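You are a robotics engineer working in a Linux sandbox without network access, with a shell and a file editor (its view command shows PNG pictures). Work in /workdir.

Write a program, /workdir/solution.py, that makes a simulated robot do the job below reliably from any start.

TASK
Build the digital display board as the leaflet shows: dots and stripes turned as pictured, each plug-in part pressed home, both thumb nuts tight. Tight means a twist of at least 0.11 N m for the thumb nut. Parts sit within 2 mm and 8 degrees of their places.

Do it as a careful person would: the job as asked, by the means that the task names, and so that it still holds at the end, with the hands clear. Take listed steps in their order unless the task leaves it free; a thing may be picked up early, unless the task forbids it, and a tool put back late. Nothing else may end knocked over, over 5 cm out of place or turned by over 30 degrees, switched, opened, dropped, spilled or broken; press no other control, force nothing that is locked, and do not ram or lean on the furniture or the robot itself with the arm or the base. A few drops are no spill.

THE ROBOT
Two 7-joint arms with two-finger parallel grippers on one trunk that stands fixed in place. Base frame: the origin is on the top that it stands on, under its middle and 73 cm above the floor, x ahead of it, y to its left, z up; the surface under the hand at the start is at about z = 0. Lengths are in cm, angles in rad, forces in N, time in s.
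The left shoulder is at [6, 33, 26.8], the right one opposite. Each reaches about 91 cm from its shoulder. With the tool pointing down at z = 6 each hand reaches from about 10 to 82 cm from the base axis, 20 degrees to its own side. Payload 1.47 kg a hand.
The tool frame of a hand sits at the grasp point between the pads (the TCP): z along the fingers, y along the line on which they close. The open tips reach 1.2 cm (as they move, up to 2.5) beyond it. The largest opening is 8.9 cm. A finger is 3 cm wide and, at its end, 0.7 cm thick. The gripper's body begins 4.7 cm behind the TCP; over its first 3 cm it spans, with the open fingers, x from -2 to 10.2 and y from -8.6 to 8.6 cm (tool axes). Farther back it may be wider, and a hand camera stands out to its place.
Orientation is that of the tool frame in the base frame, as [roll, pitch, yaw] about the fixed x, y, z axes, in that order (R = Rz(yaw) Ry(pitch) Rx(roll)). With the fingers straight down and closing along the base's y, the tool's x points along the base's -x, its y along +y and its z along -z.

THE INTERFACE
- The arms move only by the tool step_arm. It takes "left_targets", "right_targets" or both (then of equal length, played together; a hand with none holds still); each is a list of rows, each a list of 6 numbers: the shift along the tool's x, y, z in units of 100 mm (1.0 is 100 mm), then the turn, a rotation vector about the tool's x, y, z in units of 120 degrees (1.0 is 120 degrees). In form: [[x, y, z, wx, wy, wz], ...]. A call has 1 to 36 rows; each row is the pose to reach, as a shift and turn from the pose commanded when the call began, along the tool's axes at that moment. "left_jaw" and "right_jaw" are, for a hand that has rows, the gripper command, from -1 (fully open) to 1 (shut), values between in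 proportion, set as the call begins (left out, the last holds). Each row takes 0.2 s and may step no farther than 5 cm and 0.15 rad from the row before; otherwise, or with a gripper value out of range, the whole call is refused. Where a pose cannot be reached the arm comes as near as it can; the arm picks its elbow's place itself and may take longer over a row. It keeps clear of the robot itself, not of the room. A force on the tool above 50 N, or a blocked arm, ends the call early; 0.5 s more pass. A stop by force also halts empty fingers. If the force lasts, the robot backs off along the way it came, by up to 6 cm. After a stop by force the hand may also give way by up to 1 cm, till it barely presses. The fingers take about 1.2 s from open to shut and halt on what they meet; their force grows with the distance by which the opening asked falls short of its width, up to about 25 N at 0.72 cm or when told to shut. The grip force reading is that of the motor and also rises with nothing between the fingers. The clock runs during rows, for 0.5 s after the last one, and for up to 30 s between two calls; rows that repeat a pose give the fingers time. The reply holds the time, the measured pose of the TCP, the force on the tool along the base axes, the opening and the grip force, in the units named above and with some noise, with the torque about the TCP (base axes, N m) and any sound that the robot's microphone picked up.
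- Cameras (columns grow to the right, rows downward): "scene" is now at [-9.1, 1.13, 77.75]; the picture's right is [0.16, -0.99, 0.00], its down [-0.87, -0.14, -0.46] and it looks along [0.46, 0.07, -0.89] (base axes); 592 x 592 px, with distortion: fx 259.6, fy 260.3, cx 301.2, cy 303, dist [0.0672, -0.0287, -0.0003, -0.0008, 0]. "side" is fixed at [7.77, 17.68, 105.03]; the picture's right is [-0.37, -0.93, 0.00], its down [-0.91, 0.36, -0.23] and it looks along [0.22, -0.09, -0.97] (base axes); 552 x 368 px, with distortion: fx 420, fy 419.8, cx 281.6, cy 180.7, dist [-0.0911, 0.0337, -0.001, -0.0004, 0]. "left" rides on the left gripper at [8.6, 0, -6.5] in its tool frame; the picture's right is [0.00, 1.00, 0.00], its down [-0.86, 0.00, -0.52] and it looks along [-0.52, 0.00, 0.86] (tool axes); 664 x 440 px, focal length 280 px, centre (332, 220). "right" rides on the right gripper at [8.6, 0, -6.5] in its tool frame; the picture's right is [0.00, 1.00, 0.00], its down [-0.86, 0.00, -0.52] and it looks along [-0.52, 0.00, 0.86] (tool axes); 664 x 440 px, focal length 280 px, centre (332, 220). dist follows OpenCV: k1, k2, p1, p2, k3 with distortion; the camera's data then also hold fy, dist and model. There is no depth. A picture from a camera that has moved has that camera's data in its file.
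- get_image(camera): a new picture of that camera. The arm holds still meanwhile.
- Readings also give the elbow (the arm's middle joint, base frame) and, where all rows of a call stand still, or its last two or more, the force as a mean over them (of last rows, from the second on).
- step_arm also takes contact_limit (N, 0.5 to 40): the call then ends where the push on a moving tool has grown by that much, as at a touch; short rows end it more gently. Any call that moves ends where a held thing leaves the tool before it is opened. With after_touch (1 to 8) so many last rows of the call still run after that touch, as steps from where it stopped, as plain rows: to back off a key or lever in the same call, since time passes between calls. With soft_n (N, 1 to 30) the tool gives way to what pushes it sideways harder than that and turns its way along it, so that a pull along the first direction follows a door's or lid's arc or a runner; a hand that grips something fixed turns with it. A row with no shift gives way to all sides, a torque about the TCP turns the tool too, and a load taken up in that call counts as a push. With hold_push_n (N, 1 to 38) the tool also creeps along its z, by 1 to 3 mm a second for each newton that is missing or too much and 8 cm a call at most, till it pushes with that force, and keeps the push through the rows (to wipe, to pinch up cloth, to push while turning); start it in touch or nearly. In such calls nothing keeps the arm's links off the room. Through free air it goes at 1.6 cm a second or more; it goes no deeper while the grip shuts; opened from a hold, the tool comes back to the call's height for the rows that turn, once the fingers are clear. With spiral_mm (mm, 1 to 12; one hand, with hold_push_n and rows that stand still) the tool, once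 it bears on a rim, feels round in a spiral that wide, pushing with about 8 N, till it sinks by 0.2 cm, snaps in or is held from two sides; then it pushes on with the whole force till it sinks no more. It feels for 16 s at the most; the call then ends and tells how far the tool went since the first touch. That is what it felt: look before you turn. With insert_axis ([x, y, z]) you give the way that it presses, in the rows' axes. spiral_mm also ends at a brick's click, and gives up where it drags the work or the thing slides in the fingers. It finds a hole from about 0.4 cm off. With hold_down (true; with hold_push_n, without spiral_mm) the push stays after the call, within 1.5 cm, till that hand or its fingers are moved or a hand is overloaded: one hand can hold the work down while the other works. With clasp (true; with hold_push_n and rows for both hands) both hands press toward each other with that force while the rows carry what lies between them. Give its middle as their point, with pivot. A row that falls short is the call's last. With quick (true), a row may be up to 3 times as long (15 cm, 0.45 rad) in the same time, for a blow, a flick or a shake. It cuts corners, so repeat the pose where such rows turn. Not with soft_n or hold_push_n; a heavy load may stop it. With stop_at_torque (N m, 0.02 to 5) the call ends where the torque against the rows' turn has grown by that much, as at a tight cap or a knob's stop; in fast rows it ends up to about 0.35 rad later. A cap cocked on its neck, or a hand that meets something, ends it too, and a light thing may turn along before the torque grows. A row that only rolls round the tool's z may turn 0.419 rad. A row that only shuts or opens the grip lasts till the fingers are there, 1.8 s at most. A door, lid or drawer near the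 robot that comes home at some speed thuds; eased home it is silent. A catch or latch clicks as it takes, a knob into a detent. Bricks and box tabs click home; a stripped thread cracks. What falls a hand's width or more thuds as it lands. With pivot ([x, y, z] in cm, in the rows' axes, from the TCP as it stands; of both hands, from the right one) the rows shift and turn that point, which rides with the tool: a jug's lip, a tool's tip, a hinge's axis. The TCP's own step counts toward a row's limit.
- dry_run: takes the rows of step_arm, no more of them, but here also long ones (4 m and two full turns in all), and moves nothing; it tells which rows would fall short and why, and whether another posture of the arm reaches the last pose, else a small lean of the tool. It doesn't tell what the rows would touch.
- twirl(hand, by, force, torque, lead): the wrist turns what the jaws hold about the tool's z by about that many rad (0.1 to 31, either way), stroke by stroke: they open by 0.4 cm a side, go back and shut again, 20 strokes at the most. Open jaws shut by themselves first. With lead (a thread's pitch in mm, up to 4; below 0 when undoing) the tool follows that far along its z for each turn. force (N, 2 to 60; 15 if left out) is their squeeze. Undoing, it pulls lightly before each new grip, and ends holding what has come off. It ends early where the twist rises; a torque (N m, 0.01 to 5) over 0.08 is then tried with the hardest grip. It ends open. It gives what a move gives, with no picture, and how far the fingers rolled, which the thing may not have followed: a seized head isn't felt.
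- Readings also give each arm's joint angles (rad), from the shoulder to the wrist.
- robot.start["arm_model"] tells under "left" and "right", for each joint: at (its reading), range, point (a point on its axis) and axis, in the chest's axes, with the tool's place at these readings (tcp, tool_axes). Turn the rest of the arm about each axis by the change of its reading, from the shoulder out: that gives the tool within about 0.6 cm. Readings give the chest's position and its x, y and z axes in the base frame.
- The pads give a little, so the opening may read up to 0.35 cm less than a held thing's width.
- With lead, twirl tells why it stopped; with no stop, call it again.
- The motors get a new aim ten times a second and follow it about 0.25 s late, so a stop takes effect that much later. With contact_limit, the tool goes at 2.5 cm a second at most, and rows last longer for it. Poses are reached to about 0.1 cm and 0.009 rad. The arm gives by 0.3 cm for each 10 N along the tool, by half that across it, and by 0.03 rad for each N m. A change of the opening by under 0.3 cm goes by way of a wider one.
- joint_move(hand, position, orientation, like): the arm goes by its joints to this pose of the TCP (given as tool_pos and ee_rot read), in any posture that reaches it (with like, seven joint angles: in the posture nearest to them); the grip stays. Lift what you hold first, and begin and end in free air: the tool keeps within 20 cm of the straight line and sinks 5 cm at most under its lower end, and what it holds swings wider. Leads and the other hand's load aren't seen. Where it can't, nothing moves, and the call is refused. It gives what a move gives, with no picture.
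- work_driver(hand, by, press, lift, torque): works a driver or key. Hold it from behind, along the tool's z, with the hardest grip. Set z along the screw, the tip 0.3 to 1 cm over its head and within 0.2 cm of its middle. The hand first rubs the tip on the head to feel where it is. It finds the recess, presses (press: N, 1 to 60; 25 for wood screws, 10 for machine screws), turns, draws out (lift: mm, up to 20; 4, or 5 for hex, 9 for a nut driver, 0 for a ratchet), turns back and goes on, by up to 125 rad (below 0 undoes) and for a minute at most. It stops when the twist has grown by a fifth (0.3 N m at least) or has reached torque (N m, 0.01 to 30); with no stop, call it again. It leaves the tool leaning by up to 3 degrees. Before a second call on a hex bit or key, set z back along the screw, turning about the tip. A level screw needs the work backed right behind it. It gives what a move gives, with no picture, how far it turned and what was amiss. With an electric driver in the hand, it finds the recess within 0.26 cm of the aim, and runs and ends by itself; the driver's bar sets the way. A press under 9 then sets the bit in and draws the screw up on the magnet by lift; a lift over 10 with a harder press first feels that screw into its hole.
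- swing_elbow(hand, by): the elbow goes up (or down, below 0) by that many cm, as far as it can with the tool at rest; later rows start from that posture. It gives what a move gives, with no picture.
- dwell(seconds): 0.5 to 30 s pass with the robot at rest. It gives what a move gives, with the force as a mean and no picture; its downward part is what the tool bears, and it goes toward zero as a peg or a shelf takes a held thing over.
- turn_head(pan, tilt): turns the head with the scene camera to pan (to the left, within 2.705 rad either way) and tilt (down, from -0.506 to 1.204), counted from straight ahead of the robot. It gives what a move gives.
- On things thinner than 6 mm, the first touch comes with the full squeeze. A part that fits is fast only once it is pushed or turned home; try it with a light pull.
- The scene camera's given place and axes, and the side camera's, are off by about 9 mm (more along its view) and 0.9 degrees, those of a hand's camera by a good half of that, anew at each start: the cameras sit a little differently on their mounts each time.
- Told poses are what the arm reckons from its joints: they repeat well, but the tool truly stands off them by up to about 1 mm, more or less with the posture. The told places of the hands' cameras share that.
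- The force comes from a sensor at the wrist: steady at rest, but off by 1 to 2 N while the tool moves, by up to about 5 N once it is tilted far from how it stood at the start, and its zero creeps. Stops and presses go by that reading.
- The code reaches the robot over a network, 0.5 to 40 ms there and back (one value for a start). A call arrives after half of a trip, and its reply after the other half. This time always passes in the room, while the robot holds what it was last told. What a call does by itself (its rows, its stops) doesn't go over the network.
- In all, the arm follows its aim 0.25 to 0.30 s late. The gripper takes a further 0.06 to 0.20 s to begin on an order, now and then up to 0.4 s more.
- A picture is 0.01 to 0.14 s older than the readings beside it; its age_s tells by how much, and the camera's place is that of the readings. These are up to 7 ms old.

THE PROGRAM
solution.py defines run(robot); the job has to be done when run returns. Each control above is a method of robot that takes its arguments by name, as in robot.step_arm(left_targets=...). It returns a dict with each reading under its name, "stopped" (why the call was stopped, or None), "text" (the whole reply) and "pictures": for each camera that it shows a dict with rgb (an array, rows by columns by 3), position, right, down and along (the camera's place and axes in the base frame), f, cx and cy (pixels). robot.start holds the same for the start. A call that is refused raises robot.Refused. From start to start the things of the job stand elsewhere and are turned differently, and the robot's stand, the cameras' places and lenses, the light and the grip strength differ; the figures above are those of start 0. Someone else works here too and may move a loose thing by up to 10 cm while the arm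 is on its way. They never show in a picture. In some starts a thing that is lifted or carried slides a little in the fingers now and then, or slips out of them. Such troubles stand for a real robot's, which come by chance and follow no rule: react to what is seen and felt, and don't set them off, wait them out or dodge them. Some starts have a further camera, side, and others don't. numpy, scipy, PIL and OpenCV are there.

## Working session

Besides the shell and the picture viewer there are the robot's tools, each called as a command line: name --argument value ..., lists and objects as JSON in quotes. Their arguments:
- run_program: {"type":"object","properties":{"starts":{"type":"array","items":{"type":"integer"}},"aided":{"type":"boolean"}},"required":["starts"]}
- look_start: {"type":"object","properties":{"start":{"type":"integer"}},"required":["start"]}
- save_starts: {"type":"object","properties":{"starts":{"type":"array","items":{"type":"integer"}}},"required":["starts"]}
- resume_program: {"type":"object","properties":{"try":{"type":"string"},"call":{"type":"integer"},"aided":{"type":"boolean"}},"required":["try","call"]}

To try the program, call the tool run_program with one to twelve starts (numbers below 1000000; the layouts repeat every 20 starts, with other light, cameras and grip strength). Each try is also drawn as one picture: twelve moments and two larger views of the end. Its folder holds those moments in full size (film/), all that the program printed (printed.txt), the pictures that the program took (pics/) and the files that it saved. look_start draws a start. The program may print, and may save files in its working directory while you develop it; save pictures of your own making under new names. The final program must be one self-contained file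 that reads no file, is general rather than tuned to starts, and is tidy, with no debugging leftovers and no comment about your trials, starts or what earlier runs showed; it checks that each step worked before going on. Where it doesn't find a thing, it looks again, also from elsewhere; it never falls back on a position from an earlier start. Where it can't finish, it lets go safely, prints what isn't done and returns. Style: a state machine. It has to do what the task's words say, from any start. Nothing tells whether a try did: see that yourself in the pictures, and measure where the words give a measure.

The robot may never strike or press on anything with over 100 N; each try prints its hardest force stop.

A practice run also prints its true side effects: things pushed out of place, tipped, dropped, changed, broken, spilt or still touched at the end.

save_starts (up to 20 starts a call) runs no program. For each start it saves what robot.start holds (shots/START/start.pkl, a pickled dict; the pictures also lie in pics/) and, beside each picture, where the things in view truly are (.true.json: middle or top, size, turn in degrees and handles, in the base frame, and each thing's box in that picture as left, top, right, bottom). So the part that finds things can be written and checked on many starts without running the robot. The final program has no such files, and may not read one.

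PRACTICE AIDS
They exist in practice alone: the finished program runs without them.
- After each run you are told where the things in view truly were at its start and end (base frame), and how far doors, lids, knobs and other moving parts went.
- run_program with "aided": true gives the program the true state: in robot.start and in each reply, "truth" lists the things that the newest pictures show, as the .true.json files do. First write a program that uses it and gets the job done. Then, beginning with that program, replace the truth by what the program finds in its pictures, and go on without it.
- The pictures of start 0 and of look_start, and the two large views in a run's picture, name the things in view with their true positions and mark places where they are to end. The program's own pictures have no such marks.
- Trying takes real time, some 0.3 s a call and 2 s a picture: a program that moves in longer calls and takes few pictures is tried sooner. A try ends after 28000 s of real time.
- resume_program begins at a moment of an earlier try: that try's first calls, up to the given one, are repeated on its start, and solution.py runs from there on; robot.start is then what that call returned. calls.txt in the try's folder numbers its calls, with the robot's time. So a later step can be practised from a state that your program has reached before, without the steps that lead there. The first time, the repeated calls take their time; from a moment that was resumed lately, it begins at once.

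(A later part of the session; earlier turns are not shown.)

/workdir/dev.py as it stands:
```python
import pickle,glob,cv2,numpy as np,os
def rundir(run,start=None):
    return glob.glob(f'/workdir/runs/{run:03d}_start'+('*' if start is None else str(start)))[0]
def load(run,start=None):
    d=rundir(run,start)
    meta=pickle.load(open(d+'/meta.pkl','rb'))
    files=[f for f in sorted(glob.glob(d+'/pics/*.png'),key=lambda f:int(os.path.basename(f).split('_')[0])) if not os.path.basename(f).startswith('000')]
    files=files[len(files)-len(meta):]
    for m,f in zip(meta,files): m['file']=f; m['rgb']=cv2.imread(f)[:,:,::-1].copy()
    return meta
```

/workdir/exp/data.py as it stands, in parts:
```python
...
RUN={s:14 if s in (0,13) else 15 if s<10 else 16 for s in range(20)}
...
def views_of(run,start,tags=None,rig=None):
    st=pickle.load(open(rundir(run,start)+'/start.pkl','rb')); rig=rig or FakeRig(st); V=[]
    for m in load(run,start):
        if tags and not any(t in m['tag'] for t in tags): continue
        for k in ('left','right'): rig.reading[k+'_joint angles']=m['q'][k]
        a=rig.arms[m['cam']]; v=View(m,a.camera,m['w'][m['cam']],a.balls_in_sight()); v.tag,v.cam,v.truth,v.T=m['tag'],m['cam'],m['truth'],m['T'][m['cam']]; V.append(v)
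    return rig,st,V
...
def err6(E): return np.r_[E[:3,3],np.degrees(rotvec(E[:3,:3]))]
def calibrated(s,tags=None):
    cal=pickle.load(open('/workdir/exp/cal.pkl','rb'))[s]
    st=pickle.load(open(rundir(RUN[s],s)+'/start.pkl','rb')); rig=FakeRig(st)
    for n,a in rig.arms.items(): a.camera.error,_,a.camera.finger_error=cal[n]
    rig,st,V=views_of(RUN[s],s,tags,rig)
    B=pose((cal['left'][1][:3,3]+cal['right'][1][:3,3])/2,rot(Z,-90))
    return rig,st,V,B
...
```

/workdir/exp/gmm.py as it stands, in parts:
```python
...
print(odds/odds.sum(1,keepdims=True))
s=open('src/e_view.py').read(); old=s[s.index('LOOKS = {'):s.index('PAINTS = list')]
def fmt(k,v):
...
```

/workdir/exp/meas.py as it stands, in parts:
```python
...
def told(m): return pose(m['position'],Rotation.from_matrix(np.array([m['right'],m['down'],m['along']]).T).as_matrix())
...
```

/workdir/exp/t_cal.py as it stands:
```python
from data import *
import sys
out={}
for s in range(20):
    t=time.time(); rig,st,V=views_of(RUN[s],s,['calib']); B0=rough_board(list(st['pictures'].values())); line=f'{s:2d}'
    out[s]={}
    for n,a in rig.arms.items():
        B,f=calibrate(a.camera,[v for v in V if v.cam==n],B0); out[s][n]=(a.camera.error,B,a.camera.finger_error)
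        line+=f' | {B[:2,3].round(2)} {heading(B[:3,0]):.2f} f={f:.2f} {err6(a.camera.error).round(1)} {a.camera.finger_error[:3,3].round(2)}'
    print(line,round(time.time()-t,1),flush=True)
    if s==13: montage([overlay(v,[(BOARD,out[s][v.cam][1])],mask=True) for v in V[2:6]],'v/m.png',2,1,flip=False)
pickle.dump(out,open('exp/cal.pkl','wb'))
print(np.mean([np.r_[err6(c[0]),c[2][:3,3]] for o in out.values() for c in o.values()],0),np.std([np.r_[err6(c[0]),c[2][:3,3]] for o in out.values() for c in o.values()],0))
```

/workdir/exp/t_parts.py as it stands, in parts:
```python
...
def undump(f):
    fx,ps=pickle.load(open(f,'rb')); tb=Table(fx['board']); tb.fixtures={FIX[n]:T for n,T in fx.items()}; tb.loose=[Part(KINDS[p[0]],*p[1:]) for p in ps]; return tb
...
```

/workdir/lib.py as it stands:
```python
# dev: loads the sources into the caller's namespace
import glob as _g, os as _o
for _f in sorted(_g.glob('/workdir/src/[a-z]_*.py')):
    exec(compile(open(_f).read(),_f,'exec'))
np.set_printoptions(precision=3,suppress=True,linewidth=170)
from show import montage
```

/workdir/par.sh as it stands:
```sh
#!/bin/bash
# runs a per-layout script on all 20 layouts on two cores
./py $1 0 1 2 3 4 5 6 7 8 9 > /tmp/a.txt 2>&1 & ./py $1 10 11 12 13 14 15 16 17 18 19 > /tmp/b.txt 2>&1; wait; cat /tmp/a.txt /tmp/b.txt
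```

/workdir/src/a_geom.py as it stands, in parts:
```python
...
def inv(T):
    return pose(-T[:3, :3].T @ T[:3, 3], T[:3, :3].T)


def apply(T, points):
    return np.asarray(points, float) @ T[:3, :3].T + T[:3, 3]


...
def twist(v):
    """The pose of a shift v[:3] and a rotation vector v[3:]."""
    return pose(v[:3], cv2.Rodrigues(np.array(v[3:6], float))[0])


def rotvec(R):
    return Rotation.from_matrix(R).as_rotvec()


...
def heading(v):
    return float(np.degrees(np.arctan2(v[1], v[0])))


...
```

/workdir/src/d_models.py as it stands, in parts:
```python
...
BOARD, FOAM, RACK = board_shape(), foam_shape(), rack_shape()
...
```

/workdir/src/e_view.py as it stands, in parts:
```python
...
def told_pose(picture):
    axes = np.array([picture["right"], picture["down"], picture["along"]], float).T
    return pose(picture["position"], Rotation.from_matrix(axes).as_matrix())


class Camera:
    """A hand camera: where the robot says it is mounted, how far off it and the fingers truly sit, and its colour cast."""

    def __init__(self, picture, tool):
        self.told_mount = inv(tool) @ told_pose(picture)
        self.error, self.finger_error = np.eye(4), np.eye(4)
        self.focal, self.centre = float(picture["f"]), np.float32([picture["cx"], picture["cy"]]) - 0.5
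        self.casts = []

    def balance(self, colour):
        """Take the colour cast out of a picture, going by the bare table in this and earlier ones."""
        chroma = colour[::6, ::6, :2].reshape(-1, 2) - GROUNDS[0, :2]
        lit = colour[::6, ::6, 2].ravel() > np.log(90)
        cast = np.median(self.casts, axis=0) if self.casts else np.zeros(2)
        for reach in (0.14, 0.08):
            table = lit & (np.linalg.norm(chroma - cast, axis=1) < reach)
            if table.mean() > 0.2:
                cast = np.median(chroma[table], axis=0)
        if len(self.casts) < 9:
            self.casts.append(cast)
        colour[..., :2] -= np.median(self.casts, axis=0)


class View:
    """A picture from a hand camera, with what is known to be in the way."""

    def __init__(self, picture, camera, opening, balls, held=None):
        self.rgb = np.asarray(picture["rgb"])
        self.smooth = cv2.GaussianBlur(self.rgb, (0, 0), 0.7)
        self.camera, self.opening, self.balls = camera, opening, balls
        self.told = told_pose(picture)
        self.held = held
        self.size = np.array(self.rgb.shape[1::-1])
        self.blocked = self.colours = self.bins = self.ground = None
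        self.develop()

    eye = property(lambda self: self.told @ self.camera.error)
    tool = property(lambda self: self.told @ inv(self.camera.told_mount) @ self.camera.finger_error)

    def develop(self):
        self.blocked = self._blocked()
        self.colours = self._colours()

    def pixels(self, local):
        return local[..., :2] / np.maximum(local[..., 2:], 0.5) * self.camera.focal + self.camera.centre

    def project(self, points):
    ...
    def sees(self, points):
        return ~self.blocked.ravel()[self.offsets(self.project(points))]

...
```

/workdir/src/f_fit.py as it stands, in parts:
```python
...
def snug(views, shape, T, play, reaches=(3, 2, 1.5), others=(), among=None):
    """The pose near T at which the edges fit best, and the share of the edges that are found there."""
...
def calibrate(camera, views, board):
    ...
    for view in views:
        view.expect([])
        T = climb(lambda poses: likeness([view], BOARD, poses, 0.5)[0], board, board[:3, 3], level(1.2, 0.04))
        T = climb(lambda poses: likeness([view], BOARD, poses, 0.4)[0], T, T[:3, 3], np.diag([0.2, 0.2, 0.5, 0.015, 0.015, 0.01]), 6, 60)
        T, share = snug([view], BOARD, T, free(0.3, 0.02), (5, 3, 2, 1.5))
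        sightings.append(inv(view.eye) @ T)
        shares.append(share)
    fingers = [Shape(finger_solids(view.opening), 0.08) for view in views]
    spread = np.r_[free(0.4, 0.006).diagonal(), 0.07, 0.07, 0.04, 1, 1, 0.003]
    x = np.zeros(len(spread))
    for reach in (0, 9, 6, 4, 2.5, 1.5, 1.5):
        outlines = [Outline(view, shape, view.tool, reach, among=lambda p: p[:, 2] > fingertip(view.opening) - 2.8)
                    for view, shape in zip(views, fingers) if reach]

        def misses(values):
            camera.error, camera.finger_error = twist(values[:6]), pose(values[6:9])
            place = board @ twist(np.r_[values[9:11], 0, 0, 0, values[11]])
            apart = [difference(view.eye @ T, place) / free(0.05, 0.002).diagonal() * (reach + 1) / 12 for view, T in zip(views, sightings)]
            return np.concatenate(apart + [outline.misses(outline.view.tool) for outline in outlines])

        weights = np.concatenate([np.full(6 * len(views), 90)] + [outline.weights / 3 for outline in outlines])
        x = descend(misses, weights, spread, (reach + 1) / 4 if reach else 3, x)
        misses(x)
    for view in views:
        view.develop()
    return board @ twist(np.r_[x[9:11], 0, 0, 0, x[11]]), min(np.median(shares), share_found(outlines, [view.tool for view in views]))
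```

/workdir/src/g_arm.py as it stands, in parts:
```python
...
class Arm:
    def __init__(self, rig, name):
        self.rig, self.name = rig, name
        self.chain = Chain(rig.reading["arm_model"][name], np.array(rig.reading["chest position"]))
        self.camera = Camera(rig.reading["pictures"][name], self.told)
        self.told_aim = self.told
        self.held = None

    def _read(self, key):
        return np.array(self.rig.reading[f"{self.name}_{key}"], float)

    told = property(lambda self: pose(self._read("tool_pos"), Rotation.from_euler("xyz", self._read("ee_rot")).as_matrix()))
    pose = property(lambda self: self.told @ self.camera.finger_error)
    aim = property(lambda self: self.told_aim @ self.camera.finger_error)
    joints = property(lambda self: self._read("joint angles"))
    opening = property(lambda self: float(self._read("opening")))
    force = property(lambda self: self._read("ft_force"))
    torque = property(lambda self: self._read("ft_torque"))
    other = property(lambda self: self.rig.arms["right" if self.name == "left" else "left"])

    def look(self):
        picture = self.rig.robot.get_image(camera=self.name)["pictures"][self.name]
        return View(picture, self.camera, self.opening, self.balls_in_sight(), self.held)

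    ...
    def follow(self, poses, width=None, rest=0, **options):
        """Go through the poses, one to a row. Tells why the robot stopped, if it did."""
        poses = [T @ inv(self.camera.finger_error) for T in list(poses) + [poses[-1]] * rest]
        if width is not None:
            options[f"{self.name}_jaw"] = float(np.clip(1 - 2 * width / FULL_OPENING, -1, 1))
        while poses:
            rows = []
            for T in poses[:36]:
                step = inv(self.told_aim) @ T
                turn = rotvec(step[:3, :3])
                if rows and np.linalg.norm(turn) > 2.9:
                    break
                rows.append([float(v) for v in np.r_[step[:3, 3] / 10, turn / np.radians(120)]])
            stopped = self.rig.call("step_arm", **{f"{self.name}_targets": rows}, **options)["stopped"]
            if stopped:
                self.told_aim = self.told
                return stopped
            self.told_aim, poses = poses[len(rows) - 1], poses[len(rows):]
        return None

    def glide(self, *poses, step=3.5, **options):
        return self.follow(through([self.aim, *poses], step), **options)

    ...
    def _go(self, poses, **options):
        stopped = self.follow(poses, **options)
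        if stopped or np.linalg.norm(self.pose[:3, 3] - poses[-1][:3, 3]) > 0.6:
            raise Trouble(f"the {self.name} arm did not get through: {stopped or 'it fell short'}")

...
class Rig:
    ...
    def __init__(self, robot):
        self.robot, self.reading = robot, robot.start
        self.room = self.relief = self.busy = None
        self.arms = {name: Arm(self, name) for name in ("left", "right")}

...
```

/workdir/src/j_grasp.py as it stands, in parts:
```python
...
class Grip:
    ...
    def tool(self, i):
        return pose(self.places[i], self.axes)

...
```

View /workdir/v/m.png

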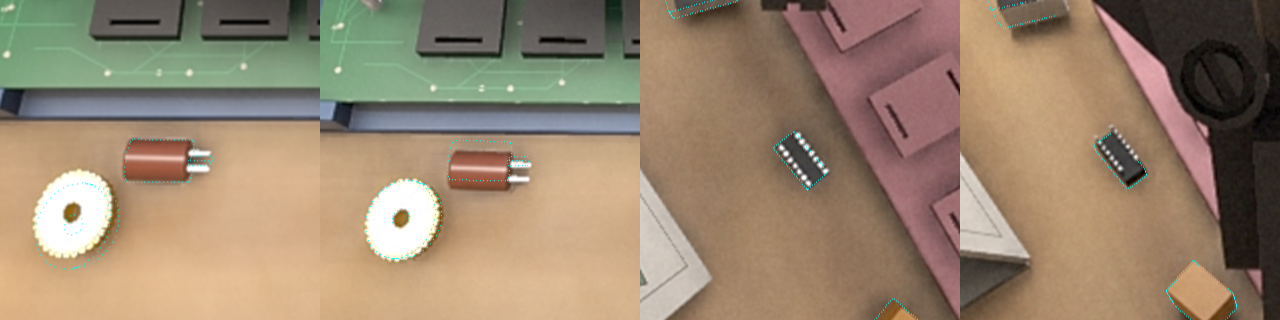

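```bash
cd /workdir && cat > /tmp/r.py <<'E'
from t_parts import *
for s in (19,2):
    rig,st,V,B=calibrated(s); M=load(RUN[s],s); tb=undump(f'exp/table{s}.pkl')
    for v,m in zip(V,M):
        if v.sees(apply(B,BOARD.corners[::9])).mean()<.25: continue
        T,sh=snug([v],BOARD,B,np.diag([.3,.3,.2,0,0,.01])[[0,1,2,5]],(8,5,3,2,1.5))
        print(s,v.cam,v.tag,m.get('age_s'),v.eye[:3,3].round(0),round(heading(v.tool[:3,0])),(T[:3,3]-B[:3,3]).round(2),round(sh,2),(v.told@inv(v.camera.told_mount))[:3,3]-v.T[:3,3])
E
./py /tmp/r.py
```

```text
19 left calib 0.029 [25. -9. 17.] 180 [-0.09 -0.07 -0.02] 0.79 [ 0.016 -0.024 -0.015]
19 left calib 0.044 [ 34. -18.  17.] -90 [-0.12 -0.03 -0.01] 0.74 [-0.123  0.136  0.001]
19 left calib 0.035 [42. -9. 17.] 0 [-0.14 -0.06  0.01] 0.77 [-0.299  0.022  0.026]
19 left calib 0.016 [33. -0. 17.] 90 [-0.11 -0.07  0.04] 0.74 [-0.152 -0.137  0.019]
19 left survey 0.024 [44. -2. 22.] 60 [-0.14 -0.06 -0.03] 0.84 [-0.246 -0.08  -0.059]
19 left survey 0.022 [22. 13. 22.] 90 [-0.08 -0.13 -0.1 ] 0.83 [-0.176 -0.097 -0.055]
19 left survey 0.022 [22. -2. 22.] 90 [-0.14 -0.08 -0.01] 0.8 [-0.142 -0.123 -0.063]
19 right calib 0.04 [24. -9. 17.] 180 [ 0.14  0.08 -0.  ] 0.8 [0.017 0.006 0.003]
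19 right calib 0.021 [33. -0. 17.] 90 [0.11 0.05 0.01] 0.77 [0.028 0.005 0.02 ]
19 right calib 0.022 [43. -9. 17.] 0 [0.13 0.06 0.01] 0.79 [ 0.093 -0.039  0.02 ]
19 right calib 0.047 [ 34. -18.  17.] -90 [0.12 0.04 0.03] 0.75 [-0.002 -0.07   0.027]
19 right survey 0.015 [ 45. -16.  23.] -60 [0.13 0.09 0.03] 0.83 [ 0.013 -0.045  0.057]
19 right survey 0.016 [ 23. -16.  23.] -90 [0.11 0.07 0.01] 0.81 [ 0.023 -0.054 -0.005]
2 left calib 0.031 [ 16. -10.  16.] 180 [ 0.03 -0.08 -0.02] 0.79 [0.002 0.013 0.002]
2 left calib 0.029 [ 24. -18.  16.] -90 [-0.   -0.11 -0.  ] 0.79 [-0.134 -0.224 -0.004]
2 left calib 0.027 [ 33. -10.  16.] 0 [ 0.02 -0.13 -0.02] 0.77 [ 0.099 -0.345 -0.023]
2 left calib 0.048 [24. -1. 16.] 90 [ 0.04 -0.1  -0.  ] 0.74 [ 0.218 -0.089 -0.   ]
2 left survey 0.023 [35. -2. 21.] 60 [ 0.02 -0.12 -0.  ] 0.83 [ 0.221 -0.206  0.003]
2 left survey 0.041 [17. 13. 21.] 60 [ 0.04 -0.17 -0.03] 0.83 [ 0.232 -0.192  0.022]
2 left survey 0.02 [17. -2. 21.] 120 [ 0.04 -0.11  0.  ] 0.79 [ 0.201 -0.042  0.028]
2 right calib 0.021 [ 16. -10.  17.] 180 [-0.01  0.1   0.01] 0.77 [0.009 0.002 0.048]
2 right calib 0.042 [24. -1. 17.] 90 [-0.03  0.12 -0.02] 0.75 [-0.052  0.069  0.018]
2 right calib 0.04 [32. -9. 17.] 0 [-0.01  0.1  -0.01] 0.78 [0.022 0.104 0.023]
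2 right calib 0.037 [ 24. -18.  17.] -90 [-0.01  0.12 -0.01] 0.74 [0.072 0.057 0.036]
2 right survey 0.026 [ 35. -16.  22.] -60 [ 0.    0.12 -0.01] 0.82 [0.03  0.095 0.016]
2 right survey 0.026 [ 17. -32.  22.] 120 [ 0.01  0.18 -0.1 ] 0.8 [-0.01   0.013  0.021]
2 right survey 0.035 [ 17. -16.  22.] 120 [ 0.    0.06 -0.01] 0.8 [-0.007 -0.008  0.002]
```

```bash
cd /workdir && cat > /tmp/r.py <<'E'
from t_parts import *
for s in (19,2,5,8):
    st=pickle.load(open(rundir(RUN[s],s)+'/start.pkl','rb')); M=load(RUN[s],s)
    for cam in ('left','right'):
        ms=[m for m in M if m['cam']==cam]
        # told camera = tool * mount + e
        A=np.vstack([np.c_[m['T'][cam][:3,:3],np.eye(3)][:2][:,[0,1,3,4]] for m in ms[:4]]); b=np.concatenate([(np.array(m['position'])-m['T'][cam][:3,3])[:2] for m in ms[:4]])
        x=np.linalg.lstsq(A,b,rcond=None)[0]; print(s,cam,'mount',x[:2],'e',x[2:],'rot',np.degrees(np.std([rotvec(m['T'][cam][:3,:3].T@told_pose(m)[:3,:3]) for m in ms],0)),'local',np.ptp([apply(inv(m['T'][cam]),m['position']) for m in ms],axis=0))
print(M[0].keys(), M[0]['position'], M[0]['right'])
print(open(rundir(RUN[8],8)+'/log.txt').read()[:1500])
E
./py /tmp/r.py
```

```text
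19 left mount [8.635 0.008] e [-0.129  0.01 ] rot [0.051 0.051 0.039] local [0.267 0.289 0.067]
19 right mount [8.623 0.016] e [ 0.049 -0.003] rot [0.061 0.029 0.038] local [0.124 0.065 0.063]
2 left mount [8.635 0.003] e [ 0.037 -0.162] rot [0.04  0.054 0.033] local [0.336 0.333 0.101]
2 right mount [8.62  0.009] e [0.01  0.055] rot [0.079 0.054 0.041] local [0.126 0.107 0.065]
5 left mount [ 8.62 -0.01] e [-0.105  0.064] rot [0.077 0.05  0.036] local [0.211 0.204 0.063]
5 right mount [ 8.27  -0.014] e [ 0.018 -0.016] rot [0.057 0.074 0.02 ] local [0.071 0.06  0.056]
8 left mount [ 8.645 -0.015] e [-0.103 -0.101] rot [0.041 0.059 0.032] local [0.256 0.262 0.112]
8 right mount [ 8.62  -0.025] e [0.061 0.021] rot [0.064 0.06  0.038] local [0.123 0.165 0.035]
dict_keys(['position', 'right', 'down', 'along', 'f', 'cx', 'cy', 'age_s', 'cam', 'tag', 'call', 'T', 'w', 'q', 'truth', 'file', 'rgb']) [24.21 -3.62 17.02] [0.001 1.    0.001]
   #1 6.6 step_ r 23 {'right_jaw': 1.0} p=[32.92, -36.16, 26.7] F=[-0.2, 0.4, -0.1] w=0.0 g=22.6  
   #2 8.8 step_ r 8 {'right_jaw': 1.0} p=[29.97, -42.0, 26.02] F=[0.2, 0.4, -0.1] w=0.0 g=22.2  
   #3 11.6 step_ l 11 {'left_jaw': -1.0} p=[32.95, -3.51, 10.53] F=[-0.2, 0.0, -0.3] w=8.89 g=0.1  
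   #4 12.8 step_ l 3  p=[32.95, -3.5, 10.54] F=[0.0, -0.3, 0.0] w=8.89 g=0.0  
   #5 pic 0 left calib
   #6 16.5 step_ l 15 {'left_jaw': -1.0} p=[32.97, -3.48, 10.57] F=[0.0, 0.1, -0.3] w=8.89 g=0.0  
   #7 17.7 step_ l 3  p=[32.97, -3.49, 10.59] F=[0.0, 0.1, -0.3] w=8.89 g=0.2  
   #8 pic 1 left calib
   #9 21.4 step_ l 15 {'left_jaw': -1.0} p=[32.92, -3.52, 10.52] F=[0.2, 0.1, -0.3] w=8.89 g=0.2  
   #10 22.6 step_ l 3  p=[32.93, -3.52, 10.54] F=[0.2, 0.1, -0.1] w=8.89 g=0.1  
   #11 pic 2 left calib
   #12 26.3 step_ l 15 {'left_jaw': 1.0} p=[33.0, -3.47, 10.53] F=[-0.1, 0.0, -0.2] w=0.0 g=22.5  
   #13 27.5 step_ l 3  p=[33.0, -3.48, 10.55] F=[0.0, 0.0, -0.3] w=0.0 g=22.6  
   #14 pic 3 left calib
   #15 30.0 step_ l 9 {'left_jaw': 1.0} p=[41.49, -0.91, 12.65] F=[0.0, 0.5, -0.1] w=0.0 g=22.7  
   #16 pic 4 left survey
   #17 32.4 step_ l 8 {'left_jaw': 1.0} p=[41.51, 14.14, 12.56] F=[-0.1, 0.7, -0.3] w=0.0 g=22.6  
   #18 pic 5 left survey
   #19 34.7 step_ l 8 {'left_jaw': 1.0} p=[41.46, 29.14, 12.54] F=[0.0, 0.1, 0.1] w=0.0 g=22.5  
   #20 pic 6 left survey
   #21 37.7 step_ l 11 {'left_jaw': 1.0} p=[24.48, 29.15, 12.62] F=[0.4, 0.3, 0.0] w=0.0 g=22.8  
   #22 pic 7 left survey
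 
```

```bash
cd /workdir && python3 - <<'E'
s=open('src/e_view.py').read()
s=s.replace('''    def __init__(self, picture, camera, opening, balls, held=None):''','''    def __init__(self, picture, camera, told_tool, opening, balls, held=None):''')
s=s.replace('''        self.told = told_pose(picture)
        self.held = held
''','''        self.told_tool, self.held = told_tool, held
''')
s=s.replace('''    eye = property(lambda self: self.told @ self.camera.error)
    tool = property(lambda self: self.told @ inv(self.camera.told_mount) @ self.camera.finger_error)
''','''    eye = property(lambda self: self.told_tool @ self.camera.told_mount @ self.camera.error)
    tool = property(lambda self: self.told_tool @ self.camera.finger_error)
''')
open('src/e_view.py','w').write(s)
s=open('src/g_arm.py').read()
s=s.replace("return View(picture, self.camera, self.opening,","return View(picture, self.camera, self.told, self.opening,")
open('src/g_arm.py','w').write(s)
s=open('exp/data.py').read()
s=s.replace("v=View(m,a.camera,m['w']","v=View(m,a.camera,m['T'][m['cam']],m['w']")
open('exp/data.py','w').write(s)
E
cp exp/cal.pkl exp/cal_old.pkl; ./py exp/t_cal.py | tail -1; cat > /tmp/r.py <<'E'
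from data import *
for f in ('cal_old','cal'):
    c=pickle.load(open(f'exp/{f}.pkl','rb')); D=np.array([c[s]['left'][1][:2,3]-c[s]['right'][1][:2,3] for s in range(20)]); print(f,D.mean(0),D.std(0),np.abs(D).max(0))
    print('  fingers',np.std([c[s][a][2][:3,3] for s in range(20) for a in c[s]],0))
E
./py /tmp/r.py
```

```text
[-0.072  0.034 -0.08  -0.033 -0.057  0.033  0.009  0.004 -0.008] [0.333 0.345 0.551 0.245 0.267 0.339 0.009 0.006 0.025]
cal_old [-0.061  0.002] [0.168 0.113] [0.348 0.219]
  fingers [0.07  0.061 0.03 ]
cal [-0.013 -0.003] [0.065 0.049] [0.212 0.143]
  fingers [0.009 0.006 0.025]
```

```bash
cd /workdir && python3 - <<'E'
s=open('src/e_view.py').read()
s=s.replace('''"""A hand camera: where the robot says it is mounted, how far off it and the fingers truly sit, and its colour cast."""''','''"""A hand camera: where the robot says it is mounted, how far off it truly sits, and its colour cast."""''')
s=s.replace("self.error, self.finger_error = np.eye(4), np.eye(4)","self.error = np.eye(4)")
s=s.replace("camera, told_tool, opening,","camera, tool, opening,").replace("self.told_tool, self.held = told_tool, held","self.tool, self.held = tool, held")
s=s.replace('''self.told_tool @ self.camera.told_mount @ self.camera.error)
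    tool = property(lambda self: self.told_tool @ self.camera.finger_error)
''','''self.tool @ self.camera.told_mount @ self.camera.error)
''')
open('src/e_view.py','w').write(s)
s=open('src/f_fit.py').read()
s=s.replace("0.07, 0.07, 0.04, 1, 1, 0.003]","1, 1, 0.003]")
s=s.replace('''            camera.error, camera.finger_error = twist(values[:6]), pose(values[6:9])
            place = board @ twist(np.r_[values[9:11], 0, 0, 0, values[11]])
''','''            camera.error, place = twist(values[:6]), board @ twist(np.r_[values[6:8], 0, 0, 0, values[8]])
''')
s=s.replace("np.r_[x[9:11], 0, 0, 0, x[11]]","np.r_[x[6:8], 0, 0, 0, x[8]]")
open('src/f_fit.py','w').write(s)
s=open('src/g_arm.py').read()
s=s.replace('''    told = property(lambda self: pose(self._read("tool_pos"), Rotation.from_euler("xyz", self._read("ee_rot")).as_matrix()))
    pose = property(lambda self: self.told @ self.camera.finger_error)
    aim = property(lambda self: self.told_aim @ self.camera.finger_error)
''','''    pose = property(lambda self: pose(self._read("tool_pos"), Rotation.from_euler("xyz", self._read("ee_rot")).as_matrix()))
''')
s=s.replace("poses = [T @ inv(self.camera.finger_error) for T in list(poses) + [poses[-1]] * rest]","poses = list(poses) + [poses[-1]] * rest")
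s=s.replace("self.told_aim","self.aim").replace("self.told","self.pose")
open('src/g_arm.py','w').write(s)
s=open('exp/data.py').read()
s=s.replace("a.camera.error,_,a.camera.finger_error=cal[n]","a.camera.error=cal[n][0]")
open('exp/data.py','w').write(s)
s=open('exp/t_cal.py').read()
s=s.replace("(a.camera.error,B,a.camera.finger_error)","(a.camera.error,B)").replace(" {a.camera.finger_error[:3,3].round(2)}","").replace("np.r_[err6(c[0]),c[2][:3,3]]","err6(c[0])")
open('exp/t_cal.py','w').write(s)
E
./py exp/t_cal.py | tail -3; grep -n "told" src/*.py; ./par.sh exp/t_parts.py
```

```text
18 | [32.99 -7.76] -90.01 f=0.80 [-0.2  0.1 -0.6 -0.2 -0.  -0.1] | [33.07 -7.74] -90.07 f=0.80 [ 0.4  0.3  0.7  0.1 -0.3 -0.1] 3.7
19 | [32.97 -7.83] -90.07 f=0.77 [-0.5  0.   0.2 -0.1 -0.6 -0. ] | [33.03 -7.69] -90.06 f=0.79 [-0.2 -0.2 -0.7 -0.   0.4 -0.2] 3.9
[-0.077  0.039 -0.071 -0.024 -0.054  0.035] [0.337 0.345 0.549 0.247 0.267 0.339]
src/e_view.py:89:def told_pose(picture):
src/e_view.py:98:        self.told_mount = inv(tool) @ told_pose(picture)
src/e_view.py:129:    eye = property(lambda self: self.tool @ self.camera.told_mount @ self.camera.error)
src/h_scene.py:15:        local = apply(inv(told_pose(picture)), PLAN + 1.3 * Z)
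0 19 s min b1.3 | digit->digit d=0.3 t=0/40 y=103.0/-76 m=3.0 s=0.42 0  extra:  [2, 1, 1]
1 22 s min b2.0 | digit->digit d=0.1 t=17/0 y=116.0/-64 m=4.5 s=0.44 0  extra:  [2, 1, 1]
2 19 s min b2.0 |   extra:  [2, 1, 1]
3 15 s min b1.8 |   extra:  [2, 1, 1]
4 19 s min b2.0 |   extra:  [2, 1, 1]
5 22 s min b1.6 |   extra:  [2, 1, 1]
6 18 s min b2.7 |   extra:  [2, 1, 1]
7 20 s min b2.6 |   extra:  [2, 1, 1]
8 20 s min b2.5 |   extra:  [2, 1, 1]
9 18 s min b2.1 |   extra:  [2, 1, 1]
10 22 s min b1.4 |   extra:  [2, 1, 1]
11 50 s min b1.2 | blue capacitor->blue capacitor d=0.2 t=0/0 y=83.0/63 m=2.0 s=0.57 0 | brown capacitor->brown capacitor d=0.1 t=32/28 y=165.0/151 m=2.7 s=0.64 1  extra:  [2, 1, 1]
12 19 s min b2.0 |   extra:  [2, 1, 1]
13 21 s min b2.4 |   extra:  [2, 1, 1]
14 18 s min b2.3 |   extra:  [2, 1, 1]
15 22 s min b1.7 |   extra:  [2, 1, 1]
16 18 s min b2.1 |   extra:  [2, 1, 1]
17 53 s min b0.8 | long chip->long chip d=0.6 t=22/0 y=32.0/37 m=3.0 s=0.45 0 | brown capacitor->brown capacitor d=0.0 t=5/5 y=-177.0/170 m=1.1 s=0.70 1  extra:  [2, 1, 1]
18 21 s min b2.4 |   extra:  [2, 1, 1]
19 20 s min b1.8 |   extra:  [2, 1, 1]
```

```bash
cd /workdir && ls -la . src exp | head -100 && wc src/*
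```

```text
.:
total 168
drwxr-xr-x  9 agent agent  4096 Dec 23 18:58 .
drwxr-xr-x 22 root  root   4096 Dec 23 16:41 ..
-rw-r--r--  1 agent agent   555 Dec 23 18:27 dev.py
drwxr-xr-x  2 agent agent  4096 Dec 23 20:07 exp
-rw-r--r--  1 agent agent   266 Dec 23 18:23 lib.py
-rwxr-xr-x  1 agent agent    61 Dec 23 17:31 mk.sh
-rw-r--r--  1 agent agent  1423 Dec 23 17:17 ortho.py
-rwxr-xr-x  1 agent agent   207 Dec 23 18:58 par.sh
drwxr-xr-x  2 agent agent  4096 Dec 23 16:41 pics
-rwxr-xr-x  1 agent agent    88 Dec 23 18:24 py
drwxr-xr-x 37 agent agent  4096 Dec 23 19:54 runs
drwxr-xr-x 22 agent agent  4096 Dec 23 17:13 shots
-rw-r--r--  1 agent agent  1161 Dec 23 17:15 show.py
-rw-r--r--  1 agent agent 95812 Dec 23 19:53 solution.py
drwxr-xr-x  2 agent agent  4096 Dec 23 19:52 src
drwxr-xr-x  3 agent agent  4096 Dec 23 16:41 start0
-rw-r--r--  1 agent agent   642 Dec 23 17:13 truth.py
drwxr-xr-x  2 agent agent  4096 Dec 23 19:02 v

exp:
total 3512
drwxr-xr-x 2 agent agent   4096 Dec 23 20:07 .
drwxr-xr-x 9 agent agent   4096 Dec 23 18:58 ..
-rw-r--r-- 1 agent agent   3565 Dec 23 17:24 ba0.pkl
-rw-r--r-- 1 agent agent   3386 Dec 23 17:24 ba0.py
-rw-r--r-- 1 agent agent  13213 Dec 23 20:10 cal.pkl
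-rw-r--r-- 1 agent agent  19613 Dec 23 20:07 cal_old.pkl
-rw-r--r-- 1 agent agent    818 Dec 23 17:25 col0.py
-rw-r--r-- 1 agent agent    595 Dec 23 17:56 cr.py
-rw-r--r-- 1 agent agent   1968 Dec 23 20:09 data.py
-rw-r--r-- 1 agent agent   2699 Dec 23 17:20 e1.py
-rw-r--r-- 1 agent agent   2499 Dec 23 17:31 e2.py
-rw-r--r-- 1 agent agent    896 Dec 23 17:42 e3.py
-rw-r--r-- 1 agent agent    246 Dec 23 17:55 e4.py
-rw-r--r-- 1 agent agent   2917 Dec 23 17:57 e5.py
-rw-r--r-- 1 agent agent   1404 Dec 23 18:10 e6.py
-rw-r--r-- 1 agent agent   1602 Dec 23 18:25 e7.py
-rw-r--r-- 1 agent agent    476 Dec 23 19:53 e8.py
-rw-r--r-- 1 agent agent    602 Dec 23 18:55 fix0.pkl
-rw-r--r-- 1 agent agent    602 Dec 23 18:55 fix1.pkl
-rw-r--r-- 1 agent agent    602 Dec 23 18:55 fix10.pkl
-rw-r--r-- 1 agent agent    602 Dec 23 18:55 fix11.pkl
-rw-r--r-- 1 agent agent    602 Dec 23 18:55 fix12.pkl
-rw-r--r-- 1 agent agent    602 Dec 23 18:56 fix13.pkl
-rw-r--r-- 1 agent agent    602 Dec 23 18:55 fix14.pkl
-rw-r--r-- 1 agent agent    602 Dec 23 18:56 fix15.pkl
-rw-r--r-- 1 agent agent    602 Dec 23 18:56 fix16.pkl
-rw-r--r-- 1 agent agent    602 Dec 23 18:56 fix17.pkl
-rw-r--r-- 1 agent agent    602 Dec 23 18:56 fix18.pkl
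-rw-r--r-- 1 agent agent    602 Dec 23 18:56 fix19.pkl
-rw-r--r-- 1 agent agent    602 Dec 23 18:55 fix2.pkl
-rw-r--r-- 1 agent agent    602 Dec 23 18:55 fix3.pkl
-rw-r--r-- 1 agent agent    602 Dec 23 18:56 fix4.pkl
-rw-r--r-- 1 agent agent    602 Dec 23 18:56 fix5.pkl
-rw-r--r-- 1 agent agent    602 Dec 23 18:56 fix6.pkl
-rw-r--r-- 1 agent agent    602 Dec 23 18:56 fix7.pkl
-rw-r--r-- 1 agent agent    602 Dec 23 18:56 fix8.pkl
-rw-r--r-- 1 agent agent    602 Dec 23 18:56 fix9.pkl
-rw-r--r-- 1 agent agent   1907 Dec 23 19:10 gmm.py
-rw-r--r-- 1 agent agent 156306 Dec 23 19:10 hist0.npz
-rw-r--r-- 1 agent agent 121110 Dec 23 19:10 hist1.npz
-rw-r--r-- 1 agent agent 128761 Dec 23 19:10 hist10.npz
-rw-r--r-- 1 agent agent 156859 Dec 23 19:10 hist11.npz
-rw-r--r-- 1 agent agent 146919 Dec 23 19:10 hist12.npz
-rw-r--r-- 1 agent agent 132611 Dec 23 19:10 hist13.npz
-rw-r--r-- 1 agent agent 159974 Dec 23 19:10 hist14.npz
-rw-r--r-- 1 agent agent 143979 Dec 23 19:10 hist15.npz
-rw-r--r-- 1 agent agent 154612 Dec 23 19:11 hist16.npz
-rw-r--r-- 1 agent agent 149173 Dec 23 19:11 hist17.npz
-rw-r--r-- 1 agent agent 127830 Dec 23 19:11 hist18.npz
-rw-r--r-- 1 agent agent 147318 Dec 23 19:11 hist19.npz
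-rw-r--r-- 1 agent agent 168794 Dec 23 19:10 hist2.npz
-rw-r--r-- 1 agent agent 153898 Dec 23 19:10 hist3.npz
-rw-r--r-- 1 agent agent 133374 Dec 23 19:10 hist4.npz
-rw-r--r-- 1 agent agent 144903 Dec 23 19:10 hist5.npz
-rw-r--r-- 1 agent agent 151644 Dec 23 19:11 hist6.npz
-rw-r--r-- 1 agent agent 140941 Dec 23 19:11 hist7.npz
-rw-r--r-- 1 agent agent 161486 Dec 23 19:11 hist8.npz
-rw-r--r-- 1 agent agent 138232 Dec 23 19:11 hist9.npz
-rw-r--r-- 1 agent agent   1020 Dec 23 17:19 kin0.py
-rw-r--r-- 1 agent agent   1029 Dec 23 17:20 kin1.py
-rw-r--r-- 1 agent agent    756 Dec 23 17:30 kin2.py
-rw-r--r-- 1 agent agent   2440 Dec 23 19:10 learn.py
-rw-r--r-- 1 agent agent   2339 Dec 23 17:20 lib0.py
-rw-r--r-- 1 agent agent   2313 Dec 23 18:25 log.py
-rw-r--r-- 1 agent agent   2284 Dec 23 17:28 m1.py
-rw-r--r-- 1 agent agent   1887 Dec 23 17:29 m2.py
-rw-r--r-- 1 agent agent   1459 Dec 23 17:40 m3.py
-rw-r--r-- 1 agent agent   1349 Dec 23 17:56 m4.py
-rw-r--r-- 1 agent agent    709 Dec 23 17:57 m5.py
-rw-r--r-- 1 agent agent   1294 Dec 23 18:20 m6.py
-rw-r--r-- 1 agent agent   4373 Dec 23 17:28 meas.py
-rw-r--r-- 1 agent agent   1114 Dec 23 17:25 or1.py
-rw-r--r-- 1 agent agent    701 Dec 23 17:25 or2.py
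-rw-r--r-- 1 agent agent   1247 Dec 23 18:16 or3.py
-rw-r--r-- 1 agent agent   1217 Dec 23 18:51 or4.py
-rw-r--r-- 1 agent agent   4516 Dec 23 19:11 parts0.pkl
   69   202  1689 src/a_geom.py
   88   607  4580 src/b_kin.py
  139   807  6664 src/c_solid.py
  256  1824 12805 src/d_models.py
  236  1629 12952 src/e_view.py
  172  1177  8944 src/f_fit.py
  270  1505 13197 src/g_arm.py
   72   497  3935 src/h_scene.py
  258  1677 13613 src/i_parts.py
  291  2198 16436 src/j_grasp.py
 1851 12123 94815 total
```

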